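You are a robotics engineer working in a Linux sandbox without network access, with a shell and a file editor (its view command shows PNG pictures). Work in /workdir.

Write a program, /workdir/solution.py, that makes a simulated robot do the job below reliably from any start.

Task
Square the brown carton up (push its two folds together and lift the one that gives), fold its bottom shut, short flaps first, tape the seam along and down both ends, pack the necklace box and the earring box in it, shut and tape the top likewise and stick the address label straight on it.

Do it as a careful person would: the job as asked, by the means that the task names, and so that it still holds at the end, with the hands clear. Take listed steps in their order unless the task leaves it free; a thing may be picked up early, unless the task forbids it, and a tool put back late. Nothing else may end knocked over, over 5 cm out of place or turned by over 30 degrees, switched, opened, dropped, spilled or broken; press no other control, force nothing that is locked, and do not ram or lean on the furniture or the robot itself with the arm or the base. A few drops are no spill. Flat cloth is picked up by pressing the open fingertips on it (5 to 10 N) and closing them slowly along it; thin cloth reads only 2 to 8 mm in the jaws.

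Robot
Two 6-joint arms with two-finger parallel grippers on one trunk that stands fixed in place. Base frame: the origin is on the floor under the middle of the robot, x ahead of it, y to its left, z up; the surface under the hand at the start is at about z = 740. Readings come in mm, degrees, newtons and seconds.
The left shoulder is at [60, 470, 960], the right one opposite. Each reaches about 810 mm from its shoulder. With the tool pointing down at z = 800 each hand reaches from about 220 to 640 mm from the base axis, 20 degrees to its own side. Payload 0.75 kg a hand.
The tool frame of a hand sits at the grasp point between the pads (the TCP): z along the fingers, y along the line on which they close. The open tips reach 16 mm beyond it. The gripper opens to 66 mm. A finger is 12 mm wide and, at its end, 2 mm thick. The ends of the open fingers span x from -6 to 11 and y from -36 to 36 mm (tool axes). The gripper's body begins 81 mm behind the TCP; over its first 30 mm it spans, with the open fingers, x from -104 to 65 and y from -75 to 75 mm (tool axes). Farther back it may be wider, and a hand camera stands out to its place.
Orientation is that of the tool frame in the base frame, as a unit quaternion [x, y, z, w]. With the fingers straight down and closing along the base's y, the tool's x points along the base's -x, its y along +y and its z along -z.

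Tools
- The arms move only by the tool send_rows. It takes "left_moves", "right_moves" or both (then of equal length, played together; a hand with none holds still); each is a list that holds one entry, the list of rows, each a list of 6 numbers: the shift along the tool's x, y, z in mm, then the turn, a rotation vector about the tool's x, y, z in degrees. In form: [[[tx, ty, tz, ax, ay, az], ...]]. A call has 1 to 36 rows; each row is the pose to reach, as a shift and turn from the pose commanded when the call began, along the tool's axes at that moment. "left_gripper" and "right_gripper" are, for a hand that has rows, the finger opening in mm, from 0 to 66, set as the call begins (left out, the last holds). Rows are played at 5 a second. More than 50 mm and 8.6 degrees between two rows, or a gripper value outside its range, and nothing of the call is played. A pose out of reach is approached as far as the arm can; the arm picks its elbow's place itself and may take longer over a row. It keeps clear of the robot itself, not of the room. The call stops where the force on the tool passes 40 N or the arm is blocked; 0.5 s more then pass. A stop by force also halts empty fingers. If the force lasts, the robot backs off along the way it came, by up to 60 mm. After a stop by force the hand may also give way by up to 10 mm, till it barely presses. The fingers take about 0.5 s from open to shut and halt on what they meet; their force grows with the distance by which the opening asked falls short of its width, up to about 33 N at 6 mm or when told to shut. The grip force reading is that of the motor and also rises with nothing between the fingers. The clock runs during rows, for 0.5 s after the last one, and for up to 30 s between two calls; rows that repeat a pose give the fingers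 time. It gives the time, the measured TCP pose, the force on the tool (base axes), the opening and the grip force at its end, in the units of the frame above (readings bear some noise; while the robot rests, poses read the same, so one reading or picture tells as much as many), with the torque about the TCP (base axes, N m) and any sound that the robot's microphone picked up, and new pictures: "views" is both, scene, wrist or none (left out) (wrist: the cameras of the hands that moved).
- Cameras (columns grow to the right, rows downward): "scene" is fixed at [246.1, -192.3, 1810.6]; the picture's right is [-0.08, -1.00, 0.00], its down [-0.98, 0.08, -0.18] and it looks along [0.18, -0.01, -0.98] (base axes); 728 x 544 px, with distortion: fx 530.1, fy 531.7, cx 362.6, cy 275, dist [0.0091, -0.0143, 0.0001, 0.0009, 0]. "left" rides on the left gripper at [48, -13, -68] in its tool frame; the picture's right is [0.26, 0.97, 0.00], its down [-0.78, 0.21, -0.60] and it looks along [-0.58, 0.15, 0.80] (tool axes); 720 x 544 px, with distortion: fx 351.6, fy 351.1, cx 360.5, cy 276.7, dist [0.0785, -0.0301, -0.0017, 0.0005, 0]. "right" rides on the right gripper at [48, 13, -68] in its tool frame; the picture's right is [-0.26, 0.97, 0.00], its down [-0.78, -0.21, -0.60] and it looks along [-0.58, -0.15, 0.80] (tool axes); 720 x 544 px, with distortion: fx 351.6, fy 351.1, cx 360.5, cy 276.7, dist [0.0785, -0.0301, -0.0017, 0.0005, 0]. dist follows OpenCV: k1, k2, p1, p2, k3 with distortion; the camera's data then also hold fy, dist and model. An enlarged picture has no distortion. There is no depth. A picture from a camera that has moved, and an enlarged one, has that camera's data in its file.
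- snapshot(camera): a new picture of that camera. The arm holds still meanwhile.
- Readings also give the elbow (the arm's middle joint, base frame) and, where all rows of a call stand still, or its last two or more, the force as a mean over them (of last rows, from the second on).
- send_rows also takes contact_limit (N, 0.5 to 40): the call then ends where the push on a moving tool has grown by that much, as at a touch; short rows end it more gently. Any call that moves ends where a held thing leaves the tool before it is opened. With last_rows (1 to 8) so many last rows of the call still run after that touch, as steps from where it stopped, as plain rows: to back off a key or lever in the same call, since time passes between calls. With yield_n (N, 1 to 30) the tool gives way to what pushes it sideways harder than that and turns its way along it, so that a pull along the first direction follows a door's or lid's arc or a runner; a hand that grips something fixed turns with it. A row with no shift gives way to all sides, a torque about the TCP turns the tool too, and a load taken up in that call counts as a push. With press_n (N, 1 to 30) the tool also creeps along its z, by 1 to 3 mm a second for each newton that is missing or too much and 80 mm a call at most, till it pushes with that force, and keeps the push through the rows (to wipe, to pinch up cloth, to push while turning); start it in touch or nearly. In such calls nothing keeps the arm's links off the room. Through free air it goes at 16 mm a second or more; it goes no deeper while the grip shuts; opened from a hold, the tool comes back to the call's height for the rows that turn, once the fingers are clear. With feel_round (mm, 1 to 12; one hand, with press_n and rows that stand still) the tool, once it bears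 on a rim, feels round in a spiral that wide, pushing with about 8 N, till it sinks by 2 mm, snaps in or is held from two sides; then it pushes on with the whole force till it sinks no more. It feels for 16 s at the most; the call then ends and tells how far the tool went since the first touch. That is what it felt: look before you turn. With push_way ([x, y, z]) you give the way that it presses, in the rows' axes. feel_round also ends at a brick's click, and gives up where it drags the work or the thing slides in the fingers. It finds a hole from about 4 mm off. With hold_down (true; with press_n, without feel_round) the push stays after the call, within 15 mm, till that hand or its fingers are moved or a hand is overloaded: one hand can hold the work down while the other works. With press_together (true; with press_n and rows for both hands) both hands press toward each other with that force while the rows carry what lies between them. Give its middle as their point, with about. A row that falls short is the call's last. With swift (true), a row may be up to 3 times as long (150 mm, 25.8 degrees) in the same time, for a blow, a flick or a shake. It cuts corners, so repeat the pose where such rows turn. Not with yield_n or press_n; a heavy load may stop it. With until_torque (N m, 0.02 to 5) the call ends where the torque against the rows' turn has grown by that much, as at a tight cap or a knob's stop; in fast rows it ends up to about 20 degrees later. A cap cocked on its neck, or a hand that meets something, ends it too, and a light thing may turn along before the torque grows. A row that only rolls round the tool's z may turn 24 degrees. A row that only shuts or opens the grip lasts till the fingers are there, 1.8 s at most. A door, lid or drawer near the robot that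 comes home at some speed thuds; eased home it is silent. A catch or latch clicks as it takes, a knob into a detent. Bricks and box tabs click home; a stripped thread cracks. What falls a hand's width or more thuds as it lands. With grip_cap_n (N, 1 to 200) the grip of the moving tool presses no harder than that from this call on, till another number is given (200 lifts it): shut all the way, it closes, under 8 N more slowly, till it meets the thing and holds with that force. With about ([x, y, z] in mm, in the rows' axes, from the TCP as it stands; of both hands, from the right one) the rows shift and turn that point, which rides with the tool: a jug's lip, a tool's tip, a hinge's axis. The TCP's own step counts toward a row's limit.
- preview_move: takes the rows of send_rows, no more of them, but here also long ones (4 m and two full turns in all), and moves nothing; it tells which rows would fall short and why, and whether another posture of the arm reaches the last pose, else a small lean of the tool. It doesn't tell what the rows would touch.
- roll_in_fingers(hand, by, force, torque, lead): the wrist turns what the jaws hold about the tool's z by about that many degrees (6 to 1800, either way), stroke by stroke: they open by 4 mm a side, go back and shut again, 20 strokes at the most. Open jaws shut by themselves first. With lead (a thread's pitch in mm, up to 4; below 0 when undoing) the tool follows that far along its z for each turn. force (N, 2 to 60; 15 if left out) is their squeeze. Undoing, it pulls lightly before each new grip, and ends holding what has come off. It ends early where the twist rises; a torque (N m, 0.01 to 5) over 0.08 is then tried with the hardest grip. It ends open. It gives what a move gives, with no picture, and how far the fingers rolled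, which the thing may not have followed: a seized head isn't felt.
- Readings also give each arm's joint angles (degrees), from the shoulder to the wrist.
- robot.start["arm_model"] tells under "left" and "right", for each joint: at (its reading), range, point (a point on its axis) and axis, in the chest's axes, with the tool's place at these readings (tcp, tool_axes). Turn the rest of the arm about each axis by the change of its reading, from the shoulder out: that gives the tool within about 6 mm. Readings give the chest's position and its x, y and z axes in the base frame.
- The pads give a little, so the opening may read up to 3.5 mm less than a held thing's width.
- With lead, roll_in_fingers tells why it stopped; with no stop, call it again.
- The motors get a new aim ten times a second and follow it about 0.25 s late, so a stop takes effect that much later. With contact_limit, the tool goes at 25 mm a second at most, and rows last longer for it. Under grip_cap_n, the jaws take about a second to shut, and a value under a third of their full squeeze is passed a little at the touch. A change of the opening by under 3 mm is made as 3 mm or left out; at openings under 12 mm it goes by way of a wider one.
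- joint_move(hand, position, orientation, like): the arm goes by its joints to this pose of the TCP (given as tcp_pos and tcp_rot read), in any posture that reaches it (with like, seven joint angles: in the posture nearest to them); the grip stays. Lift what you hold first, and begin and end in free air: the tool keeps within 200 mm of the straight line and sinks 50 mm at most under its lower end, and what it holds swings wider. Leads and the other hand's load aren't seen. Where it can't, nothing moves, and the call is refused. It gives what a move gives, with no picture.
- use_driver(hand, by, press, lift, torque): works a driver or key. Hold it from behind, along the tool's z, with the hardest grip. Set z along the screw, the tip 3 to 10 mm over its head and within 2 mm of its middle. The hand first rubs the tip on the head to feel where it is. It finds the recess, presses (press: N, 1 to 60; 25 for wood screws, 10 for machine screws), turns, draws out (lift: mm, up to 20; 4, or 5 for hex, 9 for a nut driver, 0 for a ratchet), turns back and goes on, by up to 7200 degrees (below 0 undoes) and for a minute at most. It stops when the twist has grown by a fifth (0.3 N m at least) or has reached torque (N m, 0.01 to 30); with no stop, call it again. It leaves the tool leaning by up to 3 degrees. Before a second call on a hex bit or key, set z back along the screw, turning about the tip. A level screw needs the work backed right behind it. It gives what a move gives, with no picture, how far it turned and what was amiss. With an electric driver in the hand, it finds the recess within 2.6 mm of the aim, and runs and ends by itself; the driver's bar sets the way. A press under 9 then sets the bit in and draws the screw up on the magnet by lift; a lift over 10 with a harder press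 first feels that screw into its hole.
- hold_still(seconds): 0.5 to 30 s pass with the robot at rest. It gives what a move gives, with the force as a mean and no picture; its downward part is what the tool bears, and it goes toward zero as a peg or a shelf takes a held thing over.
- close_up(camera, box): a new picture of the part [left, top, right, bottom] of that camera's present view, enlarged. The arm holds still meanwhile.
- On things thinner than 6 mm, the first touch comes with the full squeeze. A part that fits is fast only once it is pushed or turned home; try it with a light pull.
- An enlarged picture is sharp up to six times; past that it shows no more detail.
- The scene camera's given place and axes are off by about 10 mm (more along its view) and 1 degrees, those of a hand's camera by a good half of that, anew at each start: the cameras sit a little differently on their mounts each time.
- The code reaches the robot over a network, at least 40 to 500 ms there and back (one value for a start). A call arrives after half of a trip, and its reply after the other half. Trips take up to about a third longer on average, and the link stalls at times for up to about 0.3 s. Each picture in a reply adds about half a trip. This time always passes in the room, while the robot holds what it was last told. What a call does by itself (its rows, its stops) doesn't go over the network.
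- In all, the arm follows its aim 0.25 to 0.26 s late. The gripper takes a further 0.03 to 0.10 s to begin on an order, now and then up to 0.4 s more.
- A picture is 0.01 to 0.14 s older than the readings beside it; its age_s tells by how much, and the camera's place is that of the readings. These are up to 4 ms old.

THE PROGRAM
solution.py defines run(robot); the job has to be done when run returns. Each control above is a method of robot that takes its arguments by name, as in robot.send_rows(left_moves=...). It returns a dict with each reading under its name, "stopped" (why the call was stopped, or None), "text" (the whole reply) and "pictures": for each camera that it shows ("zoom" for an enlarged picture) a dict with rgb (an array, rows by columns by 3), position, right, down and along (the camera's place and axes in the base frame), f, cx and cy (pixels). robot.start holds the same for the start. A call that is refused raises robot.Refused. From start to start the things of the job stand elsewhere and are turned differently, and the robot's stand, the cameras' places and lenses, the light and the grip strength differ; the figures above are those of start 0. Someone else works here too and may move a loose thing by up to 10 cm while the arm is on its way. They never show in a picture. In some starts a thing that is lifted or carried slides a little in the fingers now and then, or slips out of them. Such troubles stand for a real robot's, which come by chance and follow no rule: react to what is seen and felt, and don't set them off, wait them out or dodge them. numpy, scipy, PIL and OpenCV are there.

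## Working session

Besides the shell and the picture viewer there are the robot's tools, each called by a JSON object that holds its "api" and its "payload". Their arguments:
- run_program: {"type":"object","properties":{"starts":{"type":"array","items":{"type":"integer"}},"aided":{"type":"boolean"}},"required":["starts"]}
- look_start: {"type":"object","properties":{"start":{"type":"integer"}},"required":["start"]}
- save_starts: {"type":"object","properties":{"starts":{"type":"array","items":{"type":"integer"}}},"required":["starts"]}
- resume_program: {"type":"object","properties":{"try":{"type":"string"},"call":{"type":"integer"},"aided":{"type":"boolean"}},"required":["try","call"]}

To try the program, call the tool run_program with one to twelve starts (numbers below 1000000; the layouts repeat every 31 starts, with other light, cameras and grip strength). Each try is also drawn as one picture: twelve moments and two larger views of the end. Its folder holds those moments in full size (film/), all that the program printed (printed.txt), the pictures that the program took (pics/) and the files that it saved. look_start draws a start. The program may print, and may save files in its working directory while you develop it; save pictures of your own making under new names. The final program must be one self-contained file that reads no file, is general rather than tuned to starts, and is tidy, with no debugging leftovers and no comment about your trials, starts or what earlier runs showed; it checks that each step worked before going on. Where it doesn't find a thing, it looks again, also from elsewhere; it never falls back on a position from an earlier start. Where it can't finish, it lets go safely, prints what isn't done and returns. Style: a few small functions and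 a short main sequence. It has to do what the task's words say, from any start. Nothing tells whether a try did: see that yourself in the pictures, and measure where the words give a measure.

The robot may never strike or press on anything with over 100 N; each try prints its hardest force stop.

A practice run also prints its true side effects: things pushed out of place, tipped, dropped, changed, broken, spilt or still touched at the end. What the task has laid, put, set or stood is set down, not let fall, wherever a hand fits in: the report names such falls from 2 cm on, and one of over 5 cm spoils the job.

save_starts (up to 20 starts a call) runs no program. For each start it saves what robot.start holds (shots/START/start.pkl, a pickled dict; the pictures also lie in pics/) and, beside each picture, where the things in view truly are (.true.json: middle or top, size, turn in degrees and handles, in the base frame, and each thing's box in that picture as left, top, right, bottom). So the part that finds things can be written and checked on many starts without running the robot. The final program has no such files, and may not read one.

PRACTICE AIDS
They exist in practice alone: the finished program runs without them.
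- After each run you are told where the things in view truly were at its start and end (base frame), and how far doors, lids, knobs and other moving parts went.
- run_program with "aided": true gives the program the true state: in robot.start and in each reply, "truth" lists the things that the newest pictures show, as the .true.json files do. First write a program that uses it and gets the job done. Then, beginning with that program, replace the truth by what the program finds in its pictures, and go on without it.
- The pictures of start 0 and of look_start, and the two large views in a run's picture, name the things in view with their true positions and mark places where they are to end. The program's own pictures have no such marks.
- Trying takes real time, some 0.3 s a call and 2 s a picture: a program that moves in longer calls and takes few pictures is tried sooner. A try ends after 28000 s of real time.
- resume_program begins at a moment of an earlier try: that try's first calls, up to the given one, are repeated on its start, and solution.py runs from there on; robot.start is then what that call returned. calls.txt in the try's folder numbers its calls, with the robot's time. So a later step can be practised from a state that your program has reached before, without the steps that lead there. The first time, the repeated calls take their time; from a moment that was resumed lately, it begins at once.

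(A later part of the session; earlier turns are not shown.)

```bash
cd /workdir; cat src/s8_a_carton.py
```

```text
# ---------------------------------------------------------------- where to work

def clearance(things, room):
    return gaps(skin([box for thing in things for box in thing.boxes()], 40), room).min()


def lack(have, need):
    return max(0, need - have)


def elbow_room(hand, pose, opening, room, touching=False):
    """How far a hand in the pose keeps from the room, less what it lacks in reach and in its joints' play."""
    return max((clearances(hand, q, opening, room, None, touching).min() - lack(q[2], 30)
                - 3 * lack(min(joint_margin(q), q[4] - 10), 12) for q in postures(hand, *pose[:2])[:1]), default=-99)


def blend(thing, place, shares=(0, .33, .66, 1), lift=0):
    """The thing on its way to a place."""
    step = np.r_[place[:2] - thing.place[:2], wrap(place[2] - thing.yaw)]
    return [thing.placed(thing.place + step * share, lift) for share in shares]


def near(thing, place, within, turn):
    return norm(thing.place[:2] - place[:2]) < within and abs(wrap(thing.yaw - place[2])) < turn


def cheapest(cost, ideal, weights, *ranges):
    """The place (x, y, yaw) from the ranges with the least sum of its cost and its weighted distance from the ideal."""
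    places = np.array(list(itertools.product(*ranges)), float)
    distances, best = np.abs(places - ideal) @ weights, (np.inf, None)
    for k in np.argsort(distances):
        if distances[k] < best[0]:
            best = min(best, (distances[k] + cost(places[k]), k))
    return places[best[1]]


def choose_places(job):
    """Places for squaring the carton, for folding and taping it, for turning it over and for raising the tape gun."""
    flat, gun = job.carton, job.things['tape gun']
    job.gun_rest = gun.placed((job.front + 250, job.left_edge - 925, 0))
    stays = job.things['label feeder'].boxes() + job.gun_rest.boxes() + [job.leaflet]
    erect = flat.but(shear=90, R=np.eye(3)).resting()
    turns = somersault(erect.folded(range(4), 90))

    def squaring(place):
        carton = flat.placed(place)
        hands = [elbow_room('left', anchor(carton, 18, 0, up), 0, stays) for up in (0, 50)] + [elbow_room('right', notch(carton, 2, 12), 66, stays)]
        return (3 * lack(min(hands), 12) + 4 * lack(clearance([carton, sheared(carton, 135)], stays), 20)
                + 2 * lack(anchor(carton, 0, 0)[0][0], job.front + 30) + 2 * lack(place[0], job.front + 100)
                + 2 * lack(720, norm(carton.at(-150, 0, 100)[:2] - shoulder('left')[:2])))

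    def working(place):
        return 3 * lack(clearance([erect.placed(place)], stays), 40) + 3 * lack(place[0], job.front + 70)

    def packing(place):
        return working(place) + 4 * lack(622, norm(place[:2] - shoulder('left')[:2]))

    def turning(place):
        steps = [step.placed(place) for step in turns[::2]]
        hands = [elbow_room(hand, spindle(step, hand, 1, 0, 20), 66 * (hand == 'right'), stays) for hand in SIDE for step in steps[::5]]
        return 3 * lack(clearance(steps, stays), 25) + 3 * lack(min(hands), 10) + 3 * lack(place[0], job.front + 55)

    def raising(place):
        return 4 * lack(clearance([gun.placed(place)], [job.leaflet]), 25) + lack(place[0], job.front + 150)

    job.squaring_place = cheapest(squaring, (465, -200, -90), (.4, .1, .6), range(405, 501, 15), range(-360, -60, 10), range(-100, -59, 10))
    if near(flat, np.array([462, -220, -88]), 150, 13) and 425 < flat.place[0] < 500 and squaring(flat.place) < 10:
        job.squaring_place = flat.place
    job.bottom_place = cheapest(working, (395, -85, -50), (1, .7, 4), range(355, 446, 10), range(-145, -20, 10), (-58, -50))
    job.top_place = cheapest(packing, (395, -40, -50), (1, .7, 4), range(345, 446, 10), range(-100, 0, 10), (-58, -50))
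    job.turning_place = cheapest(turning, (410, -90, -86), (1, .3, 3), range(365, 456, 15), range(-210, -20, 15), (-86, -78))
    job.raising_place = cheapest(raising, (470, -460, 32), (1, 1, 1), range(410, 531, 15), range(-520, -440, 20), [32])
    square, turned = flat.placed(job.squaring_place), [step.placed(job.turning_place) for step in turns]
    hands = [('left', anchor(square, 10, 0), 0), ('right', notch(square, 2, 12), 66),
             ('left', spindle(turned[-1], 'left', 1, 0, 20), 0), ('right', spindle(turned[-1], 'right', 1, 0, 20), 66)]
    cartons = blend(flat, job.squaring_place)[1:] + [sheared(square, 135)] + turned
    boxes = [box for hand, pose, opening in hands for q in postures(hand, *pose[:2])[:1] for box in arm_boxes(hand, q, opening)]
    job.keep_out = ([box.grown(15) for box in boxes + [box for carton in cartons for box in carton.boxes()]]
                    + [erect.placed(place).grown(45) for place in (job.bottom_place, job.top_place, job.turning_place)])


# ---------------------------------------------------------------- the two small boxes

def item_grip(item, height=0, lean=16):
    return item.at(-4, 0, item.half[2] - 1) + Z * height, item.R @ aimed(0, 90 - lean)


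def pick_item(job, name, leans=(16,)):
    bot = job.bot

    def planner(item):
        options = {(turn, lean): [item_grip(item.placed(item.place + [0, 0, turn]), height, lean) for height in (70, 28, 0)]
                   for turn in (0, 180) for lean in leans}
        return [Plan('left', options, 66, job.room(name), cost=lambda _, lean: lean / 2)]

    item, plan = engage(job, name, planner)
    bot.go('left', plan.poses[1])
    bot.settle('left')
    if not near(job.measure(item), item.place, 6, 5):
        raise Lost(f'the {name} has moved')
    bot.go('left', plan.poses[2], speed=8)
    bot.grip('left', 0, 12)
    if abs(bot.left.opening + 1 - 2 * item.half[1]) > 5:
        raise Trouble(f'the {name} is not between the fingers')
    item = job.things.pop(name).placed(item.place + [0, 0, plan.key[0]])
    bot.left.held = item.seen_from(*bot.left.pose)
    bot.go('left', plan.poses[0])


def holding(held, thing, height=0):
    """Tool pose that brings what is held to where the thing is, or above it."""
    R = thing.R @ held.R.T
    return thing.centre + Z * height - R @ held.centre, R


def set_item_down(job):
    """Stand the box that the left hand holds on a free part of the table."""
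    bot, held = job.bot, job.bot.left.held
    item = held.but(centre=Z * (TABLE + held.half[2]), R=np.eye(3))
    room = job.room()
    things = [box for thing in job.things.values() for box in thing.boxes()]

    def cost(place):
        there = item.placed(place)
        corners = there.skin()
        tight = (lack(clearance([there], job.keep_out), 5) + lack(clearance([there], things), 25)
                 + lack(corners[:, 0].min(), job.front - 8) + lack(job.left_edge + 15, corners[:, 1].max()))
        return 4 * tight + 2 * lack(min(elbow_room('left', pose, 66, room, True) for pose in (item_grip(there), holding(held, there))), 8)

    item = item.placed(cheapest(cost, (job.front + 110, job.left_edge - 50, -45), (.05, .05, .02),
                                range(job.front + 20, 660, 20), range(0, job.left_edge, 15), (45, 0, -45, -90, -135)))
    plan = Plan('left', {(): [holding(held, item, height) for height in (70, 20, 0)]}, 50, room)
    travel(bot, 'left', plan.joints[0], room)
    bot.go('left', plan.poses[1])
    bot.settle('left')
    bot.go('left', plan.poses[2], speed=5)
    bot.grip('left', 66)
    bot.left.held = None
    leave(job, ['left'], item)


def clear_the_way(job):
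    """Move the tape gun and the small boxes aside if they lie where the carton or the hands will need room."""
    if clearance([job.things['tape gun']], job.keep_out) < 0:
        bring_gun(job, job.gun_rest.place)
    job.gun_rest = job.things['tape gun']
    for name in sorted((item.name for item in ITEMS), key=lambda name: -job.things[name].centre[1]):
        if clearance([job.things[name]], job.keep_out) < -4:
            pick_item(job, name, (16, 32, 45))
            set_item_down(job)


def pack_item(job, name, side):
    """Lay a box in the carton beside the seam. It goes in tilted, so that the gripper clears the flaps."""
    bot = job.bot
    pick_item(job, name)
    held = bot.left.held

    def inside(carton):
        height = 2 * CARD + 1 + held.half[1] * sin(16) + held.half[2] * cos(16)
        return held.but(centre=carton.at(0, side * 29, height - TOP), R=carton.R @ rx(side * 16))

    def planner(carton):
        p, R = holding(held, inside(carton))
        poses = [(p + Z * 185, R @ ry(-14))] + [(p + Z * height, R) for height in (120, 40, 0)]
        return [Plan('left', {(): poses}, 50, job.room())]

    carton, plan = engage(job, 'carton', planner)
    bot.go('left', plan.poses[1])
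    bot.settle('left')
    bot.go('left', *plan.poses[2:], speed=8)
    bot.grip('left', 60)
    bot.left.held = None
    p, R = plan.poses[-1]
    bot.go('left', (p - R[:, 2] * 15, R), plan.poses[2], plan.poses[0], speed=10)
    job.withdraw()
    find_item(job, held.placed(job.measure(carton).place))
    if name not in job.packed:
        raise Lost(f'the {name} is not in the carton')


def shows_on_floor(job, colour):
    """Whether a fair patch of the colour is seen inside the carton."""
    carton = job.carton
    floor = carton.centre + area(-90, 90, -60, 60, 2 * CARD + 30 - TOP, 4) @ carton.R.T
    for view in (evidence.view for evidence in job.look_at(carton)):
        points = floor[in_sight(view.eye[0], floor, carton.boxes())]
        if len(points) and (view.sample(points[None], colour_maps(view.rgb)[colour]) > .8).sum() * 16 > 700:
            return True
    return False


def find_item(job, item):
    """See whether a box lies in the carton, or else where."""
    open_top = job.carton.lower[0]
    if not (open_top and shows_on_floor(job, item.colour)):
        inside = job.find(item).seen_from(job.carton.centre, job.carton.R).centre
        if not open_top or (np.abs(inside) > job.carton.half).any():
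            return
    job.packed.add(item.name)
    job.things.pop(item.name, None)


# ---------------------------------------------------------------- squaring the carton and standing it up

def drag_flat(job, share=1):
    """Slide the flat carton to its place under two pressing fingertips, or as far as they reach."""
    bot, force = job.bot, 7

    def press(carton, hand, x, z, dip, roll, height=0, force=0):
        point = np.r_[carton.at(x, 0, z)[:2], TABLE + 10 + height]
        return tip_at(point, aimed(heading(job.carton.at(x, 0, z) - shoulder(hand)), dip, roll), Z * force)

    def way(carton):
        return blend(carton, job.squaring_place, np.linspace(0, share, 4))

    def planner(carton):
        return [Plan(hand, {key: [press(carton, hand, *key, 40)] + [press(step, hand, *key) for step in way(carton)]
                            for key in itertools.product(xs, (-30, 30, -100, 100), (90, 75, 60, 50, 42), (0, 90, -90))},
                     0, job.room('carton'), cost=lambda x, z, dip, roll: (90 - dip) * (.3 if roll else .5) + abs(z) / 10)
                for hand, xs in (('left', (-150, -90, -50)), ('right', (150, 110)))]

    try:
        carton, *plans = engage(job, 'carton', planner)
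    except NoWay:
        if share < .4:
            raise
        return drag_flat(job, share * .55)
    steps = way(carton)
    for part, *bearing in ((steps[:1], 2, 0), (steps[:1], 0, force), (steps[1:], 0, force), (steps[-1:], 0, 0)):
        bot.follow({plan.hand: [press(step, plan.hand, *plan.key, *bearing) for step in part] for plan in plans},
                   speed=7, turn=3)
    return leave(job, SIDE, steps[-1], height=50)


def fold_frame(carton):
    """Middle of the lowest wall of a lying carton, on the table, and the way along it."""
    along = carton.R[:, 0]
    return np.r_[carton.centre[:2], TABLE] - along * WIDE / 2 * cos(carton.shear) + carton.R[:, 2] * 30, along


def sheared(carton, shear):
    """A lying carton at another shear, with its lowest wall where it was."""
    return carton.moved(carton.R[:, 0] * WIDE / 2 * (cos(shear) - cos(carton.shear)), np.eye(3)).but(shear=shear).resting()


def anchor(carton, gap, force, height=0):
    """Left fingertips against the lower left fold. While they push, they also bear on the table."""
    origin, along = fold_frame(carton)
    way = rz(12) @ along
    return tip_at(origin - along * (LONG / 2 + 1 + gap) + Z * (height + 1), frame(way - Z, way), Z * 4 * (force > 0) - along * force)


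def notch(carton, angle, gap=0, push=0, down=0):
    """Right hand, open, with the tip of its outer finger in the right fold, which has come round by the angle."""
    origin, along = fold_frame(carton)
    outward = along * cos(angle) + Z * sin(angle)
    point = origin + along * (LONG / 2 + gap) + Z * CARD + outward * WIDE
    return tip_at(point, frame(-along * sin(27) - Z * cos(27), -along), along * push + outward * down, -33)


def square_up(job):
    """Push the folds together and lift the right one round, well past square, since the card springs back."""
    bot = job.bot

    def planner(carton):
        first, room = max(2, carton.shear - 5), job.room('carton')
        lefts = [anchor(carton, 20, 0, 50), anchor(carton, 9, 0)]
        rights = [shifted(notch(carton, first, 13), Z * 50)] + [notch(carton, angle, 13) for angle in (first, 45, 90, 140)]
        return [Plan('left', {(): lefts}, 0, room), Plan('right', {(): rights}, 66, room)]

    carton, *plans = engage(job, 'carton', planner)
    first = max(2, carton.shear - 5)
    bot.follow({'left': [anchor(carton, 10, 0, 8), anchor(carton, 9, .1)],
                'right': [notch(carton, first, gap) for gap in (13, 6)]}, speed=6)
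    bot.settle('right', .7)
    bot.follow({'left': [anchor(carton, 0, 4)], 'right': [notch(carton, first, 0, 1)]}, speed=3)
    for angles, speed in (([first] + list(range(5, 16, 5)), 4), (range(22, 41, 9), 8), (range(50, 91, 10), 10)):
        angles = [angle for angle in angles if angle >= carton.shear]
        pushes = np.interp(angles, (15, 40, 90), (16, 7, 3))
        if angles:
            bot.follow({'left': [anchor(carton, 0, max(push, 7)) for push in pushes],
                        'right': [notch(carton, angle, 0, push) for angle, push in zip(angles, pushes)]}, speed=speed)
    bot.go('right', notch(carton, 90, down=8))
    bot.go('left', anchor(carton, 15, 0, 10), anchor(carton, 25, 0, 60), anchor(carton, 80, 0, 130))
    bot.go('right', *(notch(carton, angle, down=8) for angle in range(100, 141, 10)), speed=8)
    bot.wait(5)
    bot.go('right', *(notch(carton, angle, down=(angle - 90) / 10) for angle in (130, 120, 110)), speed=8)
    bot.go('right', shifted(notch(carton, 110), Z * 30), speed=8)
    leave(job, ['right'], *(sheared(carton, shear) for shear in (92, 66, 40, 10)), height=40)


def flap_grip(carton, side, depth, along, slant, flip):
    """Jaws on the free edge of a long flap."""
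    hinge, axes = carton.flap(side, carton.upper[side])
    return carton.at(*hinge + axes @ [0, along, FLAP - depth]), carton.R @ axes @ rx(slant) @ frame(-Z, X * flip)


def move_by_flap(job, side, ways, slants):
    """Take the carton by a long flap with the right hand and move it along the best of the ways."""
    bot = job.bot

    def planner(carton):
        room, options = job.room('carton'), {}
        for way in ways(carton):
            tight = 2 * lack(clearance(way[1:-1], room[len(SURROUNDINGS):]), 20)
            for key in itertools.product((0, -20), slants, (1, -1)):
                options[(tight, way[-1], *key)] = ([flap_grip(way[0], side, -25, *key)] + [flap_grip(step, side, 11, *key) for step in way]
                                                   + [flap_grip(way[-1], side, -30, *key)])
        return [Plan('right', options, 44, room, cost=lambda tight, *_: tight)]

    carton, plan = engage(job, 'carton', planner)
    bot.go('right', plan.poses[1], speed=8)
    bot.settle('right')
    bot.grip('right', 0)
    if not 1 < bot.right.opening < 6:
        raise Trouble('the flap is not between the fingers')
    bot.go('right', *plan.poses[2:-2], speed=12)
    bot.go('right', plan.poses[-2], speed=6)
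    bot.grip('right', 30)
    bot.go('right', plan.poses[-1], speed=10)
    leave(job, ['right'], plan.key[1], height=30)


def stand_up(job):
    """Tip the lying carton onto its top flaps."""
    def ways(carton):
        for x, y in itertools.product({max(x, job.front + 70) for x in (385, 415)}, (-110, -160, -220, -280)):
            yield [step.but(R=step.R @ rx(-angle)).placed(step.place, lift).folded([1], bend) for angle, lift, bend in
                   ((0, 0, -8), (10, 55, -4), (25, 100, 0), (45, 120, 0), (65, 120, 0), (90, 100, 0), (90, 47, 0))
                   for step in blend(carton, np.array([x, y, max(carton.yaw, -88)]), [angle / 90])]

    move_by_flap(job, 1, ways, (-20, -10, 0, 10, 20))


def carry(job, place):
    move_by_flap(job, 3, lambda carton: [[carton] + blend(carton, place, lift=22) + [carton.placed(place)]], (-10, 0, 10, 20))


# ---------------------------------------------------------------- moving the carton between two hands

def clasp(job, way, grasp, keys, openings):
    """Press on both short walls and move the carton through the poses of a way."""
    bot = job.bot

    def planner(carton):
        steps = way(carton)
        stages = [(steps[0], 20)] + [(step, 0) for step in steps] + [(steps[-1], 20)]
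        rooms = [job.room('carton') + step.boxes() for step, _ in stages]
        return [Plan(hand, {key: [grasp(step, hand, *key, gap) for step, gap in stages] for key in keys[hand]},
                     openings[hand], rooms) for hand in SIDE]

    carton, *plans = engage(job, 'carton', planner)
    steps = way(carton)
    for part, gap, force, speed in ((steps[:1], 3, 0, 6), (steps[:1], 0, 12, 6), (steps[1:-1], 0, 12, 9),
                                    (steps[-1:], 0, 12, 6), (steps[-1:], 0, 0, 6), (steps[-1:], 20, 0, 8)):
        bot.follow({plan.hand: [grasp(step, plan.hand, *plan.key, gap, force) for step in part] for plan in plans},
                   speed=speed, turn=4)
    return steps[-1]


def on_end(carton, hand, R, z, gap, force):
    outward = -SIDE[hand] * carton.R[:, 0]
    return tip_at(carton.at(0, 0, z) + outward * (END + gap), R, outward * force)


def slide_shut(job, place):
    """Carry the carton level when its flaps give no hold."""
    def grasp(carton, hand, slant, roll, gap, force=0):
        return on_end(carton, hand, aimed(carton.yaw + 180 * (hand == 'right') + slant[0], slant[1], roll), -5, gap + 3, force)

    slants = {'left': ((-40, 35), (-14, 60), (-25, 13), (0, 10)), 'right': ((-20, 35), (0, 60), (-20, 13), (0, 10))}
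    keys = {hand: list(itertools.product(slants[hand], (0, 180))) for hand in SIDE}
    end = clasp(job, lambda carton: [carton] + blend(carton, place, lift=20) + [carton.placed(place)], grasp, keys,
                {'left': 0, 'right': 0})
    leave(job, SIDE, end)


def somersault(carton):
    """The carton, standing or lying on its side, on its way till it stands upside down."""
    first = 90 * carton.lying
    stages = ((20, 18), (45, 20), (70, 40), (90, 60), (110, 50), (135, 35), (160, 30), (180, 25), (180, 0))
    return [carton.but(R=carton.R @ rx(first - angle)).resting().moved(Z * lift, np.eye(3))
            for angle, lift in ((first, 0), (first, 15)) + stages[3 * carton.lying:]]


def spindle(carton, hand, flip, roll, gap, force=0):
    """The left fingertips as a fixed point to turn about; the open right hand as a chuck that turns the carton."""
    if hand == 'left':
        return on_end(carton, hand, aimed(carton.yaw, 13, roll), -13, gap + 3, force)
    tilt = np.interp(carton.R[2, 2], (-1, -.9, .7, 1), (-10, -4, 3, 15))
    return on_end(carton, hand, carton.R @ ry(-tilt) @ frame(-X, Y * flip), -13, gap + 5 * abs(sin(tilt)), force)


def turn_over(job):
    keys = {'left': [(1, 0), (1, 180)], 'right': [(1, 0), (-1, 0)]}
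    end = clasp(job, somersault, spindle, keys, {'left': 0, 'right': 66})
    leave(job, SIDE, *end.but(R=rz(end.yaw)).variants()[2::-1])


# ---------------------------------------------------------------- folding the flaps

def push_plan(job, carton, hand, side, stages, bearings, dips, room=()):
    """Closed fingertips through stages (the flap's angle; out, along and up on it), clear of the other hand's half."""
    outward = carton.R @ carton.wall(side)[1][:, 0]
    room = job.room('carton') + [Box(carton.centre - outward * 100 + Z * 200, frame(outward, Z), (260, 400, 200)), *room]
    first, last = stages[0][0], stages[-1][0]
    options = {(bearing, dip, roll): [tip_at(carton.on_flap(side, *stage), aimed(
        heading(-outward) + bearing, dip[0] + (dip[1] - dip[0]) * (stage[0] - first) / (last - first), roll)) for stage in stages]
        for bearing in bearings for dip in dips for roll in (0, 90, 180, -90)}
    return Plan(hand, options, 0, [room + carton.folded([side], stage[0]).boxes() for stage in stages])


def fold_plan(job, carton, hand, side, last, along=0, room=()):
    angles = np.linspace(min(carton.upper[side], 45), last, 8)
    stages = [(angles[0], 27, along, 55)] + [(angle, CARD / 2, along, 55) for angle in angles]
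    dips = ((45, 60), (55, 70), (60, 80)) if last > 100 else ((35, 45), (45, 55), (55, 65))
    return push_plan(job, carton, hand, side, stages, (-40, -20, 0, 20, 40, 55, 70), dips, room)


def fold_short_flaps(job):
    carton, *plans = engage(job, 'carton', lambda carton: [fold_plan(job, carton, 'left', 2, 122), fold_plan(job, carton, 'right', 0, 122)])
    push_flaps(job, plans)
    leave(job, SIDE, carton.folded(SHORT_FLAPS, 62), height=80)


def crimp(job, side):
    """Squeeze a short flap down toward its wall till the crease has set."""
    bot = job.bot

    def planner(carton):
        Q = carton.R @ rz(90 * side)
        options = {(y, lean, flip): [tip_at(carton.centre + Q @ [x, y, z], Q @ frame(-Z, X * flip) @ ry(-lean))
                                     for x, z in ((98, 109), (94, 16), (102, 16))]
                   for y in (-20, 0, 20) for lean in (0, 10, 20, -10, -20) for flip in (1, -1)}
        return [Plan('right', options, 66, job.room('carton') + carton.folded([side], None).boxes())]

    carton, plan = engage(job, 'carton', planner)
    bot.go('right', *plan.poses[1:], speed=10)
    with suppress(Dropped):
        bot.grip('right', 14)
    bot.wait(12)
    bot.grip('right', 66)
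    leave(job, ['right'], carton.folded([side], 88), height=95)


def spread_long_flaps(job):
    """Bend the long flaps outward, to make room for the gripper."""
    def planner(carton):
        return [push_plan(job, carton, hand, side, [(first, -24, 0, 105), (first, -24, 0, 58)] + [
            (angle, -10, 0, 58) for angle in np.linspace(first, -48, 4)[1:]], range(-90, 91, 30), ((55, 55), (65, 65), (75, 75)))
            for hand, side in zip(SIDE, LONG_FLAPS) for first in [carton.upper[side]]]

    carton, *plans = engage(job, 'carton', planner)
    push_flaps(job, plans)
    job.bot.follow({plan.hand: [shifted(plan.poses[-1], Z * 50 - carton.R[:, 1] * SIDE[plan.hand] * 12)] for plan in plans}, speed=10)
    leave(job, SIDE, carton.folded(LONG_FLAPS, -15), height=30)


def bear_down(job, force):
    """Have the left hand press on the carton where it is, and stay there."""
    p, R = job.bot.left.aim
    job.bot.go('left', (p, R, wrench(Z * force, R @ [4, 0, 16])), speed=4)
    job.bot.left.busy = True


def seam_plan(job, carton):
    """The open left hand comes in over the flap that has sprung up and lands astride the seam, clear of the gun's way."""
    carton = carton.folded(range(4), 90)
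    room = job.room('carton') + carton.boxes() + gun_room(carton, (15, 66, 25), (15, 110, 25))
    return Plan('left', {(bearing, dip, roll): [tip_at(carton.at(-70, y, TOP + z), aimed(carton.yaw + bearing, dip, roll))
                                                for y, z in ((16, 77), (16, 47), (8, 22), (0, 0))]
                         for bearing in (0, -15, -30) for dip in (38, 45, 52, 60) for roll in (0, 180)}, 66, room)


def shut_long_flaps(job):
    """Fold both long flaps and leave the right hand on its own."""
    def planner(carton):
        return [fold_plan(job, carton, 'left', 1, 92), fold_plan(job, carton, 'right', 3, 92, 12, seam_plan(job, carton).boxes())]

    carton, *plans = engage(job, 'carton', planner)
    push_flaps(job, plans)
    job.bot.right.busy = True
    rise(job.bot, ['left'], 80)
    job.things['carton'] = carton.folded([0, 2, 3], 90).folded([1], 45)


def hold_flaps(job):
    """Leave the left hand holding both long flaps shut."""
    bot = job.bot
    carton, plan = engage(job, 'carton', lambda carton: [seam_plan(job, carton)])
    bot.go('left', *plan.poses[1:], speed=8)
    bear_down(job, 13)
    hands, bot.right.busy = ['right'] * bot.right.busy, False
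    if not leave(job, hands, carton.folded(range(4), 90), height=80).shut:
        raise Trouble('the long flaps do not stay shut under the hand')
```

```bash
cd /workdir; cat src/s8_b_tape.py src/s9_main.py
```

```text
# ---------------------------------------------------------------- the tape gun

PADS = np.array([4, 0, 8.])
GUN_HELD = Gun().but(centre=PADS + ry(-53) @ [85, 18, 0], R=ry(-53))
AXLE = TOP + 12
WALL = END + 12
WAITING = (190, 105, 0, -150)


def gun_way(gun, raised, lean, height=0, spin=0):
    """The right hand on the handle, with the lying gun raised by so many degrees about its roller."""
    level = rz(gun.yaw)
    R = level @ ry(-lean) @ DOWN @ rz(spin)
    return gun.at(148, -18, 0) + level @ ry(raised) @ [-233, 0, 29] - R @ PADS + Z * (height - 29), R


def drag_gun(job, place, shares=(1,), spins=(0,)):
    """Take the lying gun by its handle and slide it to a place, or a share of the way. Gives it as it then lies."""
    bot = job.bot

    def way(gun, share, spin):
        return [gun_way(step, 0, 0, 0, spin) for step in blend(gun, place, np.linspace(0, share, 4))]

    def planner(gun):
        options = {key: [gun_way(gun, 0, 0, height, key[1]) for height in (100, 35)] + way(gun, *key)
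                   for key in itertools.product(shares, spins)}
        return [Plan('right', options, 66, job.room('tape gun'), cost=lambda share, spin: 25 * (1 - share) + spin / 30)]

    gun, plan = engage(job, 'tape gun', planner)
    bot.go('right', *plan.poses[1:3])
    bot.settle('right')
    bot.grip('right', 0)
    bot.grip('right', 0)
    if not 18 < bot.right.opening < 27:
        raise Trouble('the handle is not between the fingers')
    job.gun_home = job.gun_home or gun
    bot.go('right', *way(gun, *plan.key)[1:], speed=12, turn=4)
    job.things['tape gun'], = blend(gun, place, plan.key[:1])
    return job.things['tape gun']


def release_gun(job, *expected):
    job.bot.grip('right', 66)
    leave(job, ['right'], *expected, height=100)


def move_gun(job, place):
    release_gun(job, drag_gun(job, place, (1, .5, .25), (0, 180)))


def bring_gun(job, place):
    until(job, lambda: near(job.things['tape gun'], place, 25, 12), move_gun, place, tries=5)


def flip_gun(job):
    """Stand a gun that lies on its wrong side up, spin it half round and lay it down again."""
    bring_gun(job, job.raising_place)
    gun = drag_gun(job, job.raising_place)
    steps = ([(15, 20), (30, 45), (42, 48), (62, 28), (62, 28, 30)] + [(62, 0, 60, spin) for spin in range(0, 181, 45)]
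             + [(*step, 180) for step in ((62, 28, 30), (62, 28, 0), (38, 24, 0), (13, 10, 0), (0, 0, 0))])
    job.bot.go('right', *(gun_way(gun, *step) for step in steps), speed=10, turn=4)
    release_gun(job, *gun.placed(np.r_[gun.at(0, -36, 0)[:2], gun.yaw]).variants())


def hanging(gun):
    """The right hand with the gun hanging upright above where it was raised."""
    return gun_way(gun, 62, 66, 110)[0], gun_way(gun, 0, 37)[1]


def take_gun(job):
    """Stand the gun up on its roller, so that it comes to hang in the fingers at a slant."""
    bot = job.bot
    gun = drag_gun(job, job.raising_place)
    bot.go('right', *(gun_way(gun, *step) for step in ((15, 20), (30, 55), (42, 80), (50, 78), (62, 66))), speed=12, turn=4)
    bot.right.held = GUN_HELD
    del job.things['tape gun']
    bot.go('right', gun_way(gun, 62, 66, 50), hanging(gun), speed=10, turn=3)
    roll(job, WAITING, turn=3)


def put_gun_down(job):
    bot, gun = job.bot, Gun().placed(job.raising_place)
    bot.go('right', hanging(gun), gun_way(gun, 62, 66, 40), speed=15, turn=3)
    bot.go('right', gun_way(gun, 62, 66), speed=6)
    bot.right.held, job.things['tape gun'] = None, gun
    bot.go('right', *(gun_way(gun, *step) for step in ((50, 72), (38, 66), (26, 45), (13, 20), (0, 0))), speed=10, turn=4)
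    bot.go('right', *(gun_way(step, 0, 0) for step in blend(gun, job.gun_rest.place)[1:]), speed=12, turn=4)
    release_gun(job, job.gun_rest)


def see_gun_seat(job):
    """See how the gun has slid and turned in the plane between the fingers. It may be pried out of that plane a little."""
    arm = job.bot.right
    job.bot.settle('right')
    gun = arm.held.moved(*arm.pose)
    plane = gun.centre, gun.R @ rx(-90)
    evidences = [evidence.seen_from(*plane) for evidence in job.look_at(gun)]
    gun = gun.seen_from(*plane)
    pried = [gun.but(centre=gun.R @ (rz(angle) - np.eye(3)) @ [85, 18, 0], R=gun.R @ rz(angle)) for angle in (-5, -2.5, 0, 2.5, 5)]
    seen = best_fit(evidences, pried, 25, 15)
    if judge(evidences, seen.sketch(), seen.place)[0] < .3:
        raise Lost('the tape gun is not seen in the hand')
    arm.held = gun.placed(seen.place).moved(*plane).seen_from(*arm.pose)


def seat_gun(job):
    """Where the gun waits, see its seat. If it hangs too crosswise to resist prying, tip the hand till it swings in."""
    arm = job.bot.right
    job.withdraw()
    see_gun_seat(job)
    for friction in (18, 24, 30):
        slant = np.degrees(np.arccos(arm.held.R[2, 0]))
        if slant < 38.5:
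            return
        p, R = arm.aim
        axis = job.carton.R
        job.bot.go('right', (p, axis @ rx(34 - slant - friction) @ axis.T @ R), (p, R), turn=3)
        see_gun_seat(job)
        roll(job, WAITING, turn=3)


def roller_at(carton, held, x, z, tilt, y=0, force=(0, 0), lean=0):
    """Tool pose and load with the roller's axle at x, z of the carton, pushed back by a force along x and z."""
    G, force = carton.R @ rx(lean) @ ry(tilt) @ np.column_stack([-Z, -X, Y]), carton.R @ [force[0], 0, force[1]]
    grip = held.R.T @ (PADS - held.centre)
    lever = G @ (ROLLER - grip)
    prying = (cross(lever, force) + cross(G @ (held.middle - grip), -Z * held.weight)) @ G[:, 2] / 1000
    R = G @ rz(-4.5 * np.tanh(prying / .9) - .3 * prying) @ held.R.T
    return carton.at(x, y, z) - lever - R @ PADS, R, wrench(force, lever + R @ PADS)


def gun_room(carton, *stations):
    return [box.moved(*roller_at(carton, GUN_HELD, *station)[:2]) for station in stations for box in GUN_HELD.boxes() + GRIPPER]


def roll(job, *stations, **pace):
    """Take the roller through stations, leaning where the arm's reach asks for it. Gives how often tape came off."""
    bot, before = job.bot, len(job.bot.sounds)

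    def reachable(station):
        poses = [roller_at(job.carton, bot.right.held, *station, lean=lean) for lean in (0, 2, 4, 6, 9, 12, -3, -6)]
        return next((pose for pose in poses if joint_margin(inverse('right', pose, bot.right.goal)) > 2), poses[0])

    bot.go('right', *map(reachable, stations), **pace)
    return bot.sounds[before:].count('rip')


def park_gun(job):
    """Take the gun from wherever it is at the carton to where it waits."""
    arm, carton = job.bot.right, job.carton
    x, y, z = carton.R.T @ (arm.held.moved(*arm.aim).at(*ROLLER) - carton.centre)
    if x > END and y > -100:
        roll(job, (140, z + 3, 46), (145, 40, 36, -130), speed=10, turn=3)
    elif x < END:
        roll(job, (x - 12 * (x < -END), 90, 12, y), speed=10, turn=3)
    roll(job, WAITING, speed=12, turn=3)


def roll_on_wall(job, way, heights, tilt):
    """Run the roller along a short wall, harder each time, till the tape is heard to come off."""
    heard = 0
    for force in np.array([9.5, 11, 12.5]) + min(job.retries, 3) * .7:
        push = (0, (way * force, 0))
        heard += roll(job, (way * WALL, heights[0], tilt), (way * WALL, heights[0], tilt, *push), speed=5)
        heard += roll(job, (way * WALL, heights[1], tilt, *push), (way * (WALL + 2), heights[1], tilt), speed=4)
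        if heard >= 2:
            return
        roll(job, *((way * (WALL + 14), z, tilt) for z in heights[::-1]), speed=8)


def roll_on_top(job, first, last, tilts):
    """Land the roller, learn from the arm's give how far the gun stands out, and run it along the seam."""
    arm, push = job.bot.right, 10 + min(job.retries, 3)
    roll(job, (first, AXLE + 8, tilts[0]), speed=8)
    for force in (5, push, push, push):
        roll(job, (first, AXLE, tilts[0], 0, (0, force)), speed=5)
        early = arm.pose[0][2] - arm.aim[0][2] - 2
        if abs(early) > 4:
            arm.held = arm.held.moved(arm.held.R[:, 0] * early, np.eye(3))
        elif force == push:
            break
    roll(job, (last, AXLE, tilts[1], 0, (0, push)), speed=5)


def tape_far_half(job):
    """With the flaps held at the near end, tape from the middle of the seam on and down the far wall."""
    if not job.carton.shut:
        shut_long_flaps(job)
    hold_flaps(job)
    take_gun(job)
    seat_gun(job)
    roll(job, (50, 100, 20, -90), (15, 95, 25), turn=3)
    roll_on_top(job, 15, 100, (25, 28))
    high = (42, 47, 37)[job.retries % 3]
    roll(job, (102, AXLE + 5, 30), (WALL + 4, AXLE + 3, 42), (WALL + 7, high, 50), speed=6, turn=3)
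    roll_on_wall(job, 1, (high, 0), 50)
    park_gun(job)
    job.bot.left.busy = False
    if not leave(job, ['left'], job.carton, job.carton.folded(LONG_FLAPS, 43), height=80).shut:
        raise Trouble('the tape does not hold the flaps')


def steady_plan(job, carton):
    """The closed left hand on the flap beside the seam, clear of the gun's way up the near wall."""
    room = job.room() + gun_room(carton, (-140, 0, 0), (-122, 0, 8), (-122, 50, 8))
    return Plan('left', {(x, y, bearing, dip, turn): [tip_at(carton.at(x, y, TOP + z), aimed(carton.yaw + bearing, dip, turn)) for z in (32, 0)]
                         for x in (-50, -25, 0) for y in (25, 40, 55) for bearing in (-35, -50, -65) for dip in (35, 45, 55)
                         for turn in (0, 90, 180, -90)}, 0, room, cost=lambda x, y, *_: y / 2)


def tape_near_half(job):
    """Tape up the near wall and along the seam, onto the first piece."""
    bot = job.bot
    if not bot.right.held:
        take_gun(job)
    seat_gun(job)
    carton, plan = engage(job, 'carton', lambda carton: [steady_plan(job, carton)])
    bot.go('left', plan.poses[1], speed=6)
    bear_down(job, 20)
    roll(job, (-30, 90, 0, -140), (-155, 70, 0, -60), (-150, 5, 0), turn=3)
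    bot.settle('right')
    roll_on_wall(job, -1, (2, 53), 2)
    roll(job, (-134, 55, 2), speed=4)
    bot.left.busy = False
    bot.go('left', plan.poses[0], shifted(plan.poses[0], carton.R @ [-30, 110, 40]), speed=12)
    roll(job, (-135, 100, 8), speed=10)
    job.withdraw()
    with suppress(Lost):
        job.measure(carton)
    roll(job, (-88, 100, 10), speed=10)
    bot.settle('right')
    roll_on_top(job, -88, 30, (10, 15))
    park_gun(job)


def is_taped(carton, views, middle, along):
    """Whether tape is seen all along a stretch of the seam, given by its middle and half its run in the carton's frame."""
    points = carton.centre + (middle + np.multiply.outer(np.linspace(-1, 1, 9), along)[:, None]
                              + np.multiply.outer([-52, -44, 44, 52, -13, 13], Y)) @ carton.R.T

    def rows(view):
        warmth = np.log(view.sample(points, cv2.GaussianBlur(view.rgb, (0, 0), 1)) + 15.) @ [1, 0, -1]
        in_view = view.sample(points, (~covered(view)).astype(np.uint8)).all(1)
        return in_view & (warmth[:, 4:].min(1) > np.median(warmth[:, :4], 1) + .2)

    return np.any([rows(view) for view in views], 0).all()


def bare_ends(job):
    """The halves of the seam, 1 the far and -1 the near one, that lack tape on top or down their wall."""
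    carton, bare = job.carton, []
    if not carton.shut:
        return [1, -1]
    job.withdraw()
    views = [job.bot.view(camera) for camera in ('scene', *SIDE)]
    for way, hand in ((1, 'right'), (-1, 'left')):
        wall = np.array([way * END, 0, 28])
        job.peer(hand, carton.at(*wall), [carton.at(*wall) + rz(turn) @ carton.R @ X * way * 230 + Z * 220 for turn in (0, -20, -35, -50, -65)])
        views.append(job.bot.view(hand))
        if not (is_taped(carton, views, np.array([way * 48, 0, TOP]), X * 48) and is_taped(carton, views[-1:], wall, Z * 16)):
            bare.append(way)
    return bare


# ---------------------------------------------------------------- the label

def label_grip(label, bearing, dip, turn, gap=0, height=0):
    """The left fingers above and below the free end of a label that lies level."""
    R = label.R @ ry(dip) @ aimed(bearing, 0, turn)
    return tip_at(label.at(-35, -bearing * .3, height) - R[:, 2] * gap, R)


def label_place(carton):
    return Label(carton.at(0, 38, TOP), carton.R)


def peel_label(job):
    bot = job.bot

    def planner(feeder):
        return [Plan('left', {key: [label_grip(feeder, key[0], 15, key[1], *back) for back in ((40, 0), (0, 0), (0, 15), (10, 60))]
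                              + [label_grip(label_place(job.carton), key[0], 24, key[1], 0, height) for height in (74, 8)]
                              for key in itertools.product((-45, -30, -15), (90, -90))}, 30, job.room(),
                     cost=lambda bearing, _: bearing / 5)]

    feeder, plan = engage(job, 'label feeder', planner)
    bot.go('left', plan.poses[1], speed=6)
    bot.settle('left', .8)
    bot.grip('left', 0)
    bot.left.held, job.label_hold = Label(feeder.centre, feeder.R).seen_from(*bot.left.pose), plan.key
    bot.go('left', plan.poses[2], speed=4)
    bot.go('left', plan.poses[3], speed=8)


def dab_plan(job, label, xs, room):
    return Plan('right', {key: [tip_at(label.at(x, 0, z), aimed(*key)) for x, z in [(xs[0], 33)] + [(x, 3) for x in xs]]
                          for key in itertools.product((20, 40, 60, 80), (60, 70, 80), (0, 90, 180, -90))}, 0, room)


def dab(job, label, plan, x, *stages):
    job.bot.go('right', *(tip_at(label.at(x, 0, z), aimed(*plan.key), Z * force) for z, force in stages), speed=7)


def lay_label(job):
    """Hold the label over its flap, dab its far end down and let go of it."""
    bot, (bearing, turn) = job.bot, job.label_hold
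    carton, plan = engage(job, 'carton', lambda carton: [Plan('left', {(): [
        label_grip(label_place(carton), bearing, 24, turn, 0, height) for height in (74, 38, 18, 8)]}, 0, job.room())])
    for pose in plan.poses[1:]:
        bot.go('left', pose, speed=5)
        bot.settle('left')
    label, bot.left.held = label_place(carton), None
    job.label = label
    dabs = dab_plan(job, label, [30], job.room() + bulk(bot.left))
    travel(bot, 'right', dabs.joints[0], job.room(), 0)
    dab(job, label, dabs, 30, (5, 0), (0, 6))
    bot.grip('left', 10)
    back = -label.R @ rz(bearing) @ X
    bot.go('left', shifted(plan.poses[-1], back * 25), speed=4)
    bot.go('left', shifted(plan.poses[-1], back * 70 + Z * 40), speed=8)
    job.withdraw(['left'])
    dab(job, label, dabs, 30, (33, 0))


def press_label(job):
    """Dab the label down from end to end and see that it lies straight."""
    label, xs = job.label, (38, 15, 0, -14, -28, -38)
    plan = dab_plan(job, label, xs, job.room())
    travel(job.bot, 'right', plan.joints[0], job.room(), 0)
    for x in xs:
        dab(job, label, plan, x, (17, 0), (5, 0), (0, 6), (17, 0))
    carton = leave(job, ['right'], job.carton, height=90)
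    job.label = job.measure(label_place(carton))
    if not near(job.label, label_place(carton).place, 30, 8):
        raise Trouble('the label is not straight')
# ---------------------------------------------------------------- the job

def until(job, done, action, *arguments, tries=3):
    """Repeat an action till its result is seen."""
    for _ in range(tries):
        if done():
            return
        action(job, *arguments)
    if not done():
        raise Trouble(f'{action.__name__.replace("_", " ")} did not work')


def get_ready(job):
    for hand in SIDE:
        job.bot.jump(hand)
    job.things.clear()
    job.leaflet = calibrate(job.bot, 50 * job.retries)
    job.fixed.append(job.leaflet)
    job.survey()


def make_room(job):
    choose_places(job)
    clear_the_way(job)


def bring_carton(job, place):
    until(job, lambda: not job.carton.lying, stand_up)
    within = (15, 5) if job.retries else (30, 9)
    until(job, lambda: near(job.carton, place, *within), carry if job.carton.upper[3] < 30 else slide_shut, place)


def square_carton(job):
    if job.carton.shear < 20:
        until(job, lambda: near(job.carton, job.squaring_place, 18, 7), drag_flat)
    until(job, lambda: abs(job.carton.shear - 90) < 12, square_up)


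def shut_and_tape(job, place):
    bring_carton(job, place)
    if min(job.carton.upper[1::2]) < 30:
        until(job, lambda: min(job.carton.upper[::2]) > 50, fold_short_flaps)
        for side in SHORT_FLAPS:
            crimp(job, side)
            until(job, lambda: job.carton.upper[side] > 80, crimp, side)
    bare = bare_ends(job)
    if 1 in bare:
        tape_far_half(job)
    if -1 in bare:
        tape_near_half(job)
    if bare:
        put_gun_down(job)
        job.measure(job.carton)
        if bare_ends(job):
            raise Trouble('a part of the seam has no tape')


def turn_carton(job):
    if not job.carton.lying and not job.carton.lower[0]:
        bring_carton(job, job.turning_place)
    until(job, lambda: job.carton.lower[0], turn_over)


def pack_boxes(job):
    for item, side in zip(ITEMS, (1, -1)):
        if item.name not in job.packed:
            bring_carton(job, job.top_place)
            until(job, lambda: max(job.carton.upper[1::2]) < -7, spread_long_flaps)
            pack_item(job, item.name, side)


def shut_top(job):
    job.gun_rest = job.gun_home
    shut_and_tape(job, job.top_place)


def put_gun_back(job):
    until(job, lambda: not job.things['tape gun'].upside_down, flip_gun)
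    bring_gun(job, job.gun_rest.place)


def stick_label(job):
    if not job.label:
        if not job.bot.left.held:
            bring_carton(job, job.top_place)
            peel_label(job)
        lay_label(job)
    press_label(job)


STEPS = [('find the things', get_ready), ('make room', make_room), ('square the carton up', square_carton),
         ('fold and tape the bottom', lambda job: shut_and_tape(job, job.bottom_place)),
         ('turn the carton over', turn_carton), ('pack the two boxes', pack_boxes),
         ('fold and tape the top', shut_top), ('put the tape gun back', put_gun_back), ('stick the label on', stick_label)]


def let_go(job):
    """End all pressing and take the hands away. What they carry stays in them."""
    bot = job.bot
    for hand, arm in bot.arms.items():
        bot.jump(hand)
        if arm.held and arm.opening < 15 and not isinstance(arm.held, Label):
            job.things[arm.held.name], arm.held = arm.held.moved(*arm.pose).variants()[0], None
        arm.busy = False
        if not arm.held and 1 < arm.opening < 60:
            with suppress(Trouble):
                bot.grip(hand, min(66, arm.opening + 35))
    for hand, arm in bot.arms.items():
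        if isinstance(arm.held, Gun):
            park_gun(job)
        elif np.abs(arm.goal - WATCH[hand]).max() > 5:
            with suppress(Trouble):
                bot.go(hand, shifted(arm.aim, -25 * arm.aim[1][:, 2] * (not arm.held)), speed=8)
            with suppress(Trouble):
                rise(bot, [hand], 120 if arm.held else 70)
    job.withdraw()


def put_down(job):
    """Lay down the tape gun or a box that a hand still carries."""
    if job.bot.right.held:
        put_gun_down(job)
    if isinstance(job.bot.left.held, Item):
        set_item_down(job)


def recover(job):
    """After a mishap, free the hands and find everything again."""
    let_go(job)
    for name in ('carton', 'tape gun'):
        if name in job.things:
            job.find(job.things[name])
    for item in [thing for thing in job.things.values() if isinstance(thing, Item)]:
        find_item(job, item)
    put_down(job)
    if job.gun_home:
        put_gun_back(job)


def attempt(job, step, most=6):
    for job.retries in range(most):
        try:
            if job.retries:
                recover(job)
            return step(job)
        except Trouble as trouble:
            if job.retries == most - 1:
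                raise
            print(f'Trying again: {trouble}.')


def run(robot):
    job = Job(robot)
    for done, (_, step) in enumerate(STEPS):
        try:
            attempt(job, step)
        except Exception as trouble:
            for action in (let_go, put_down):
                with suppress(Trouble):
                    action(job)
            print(f'Stopped: {trouble}. Not done: {", ".join(what for what, _ in STEPS[done:])}.')
            return
    print('The carton is packed, taped and labelled.')
```

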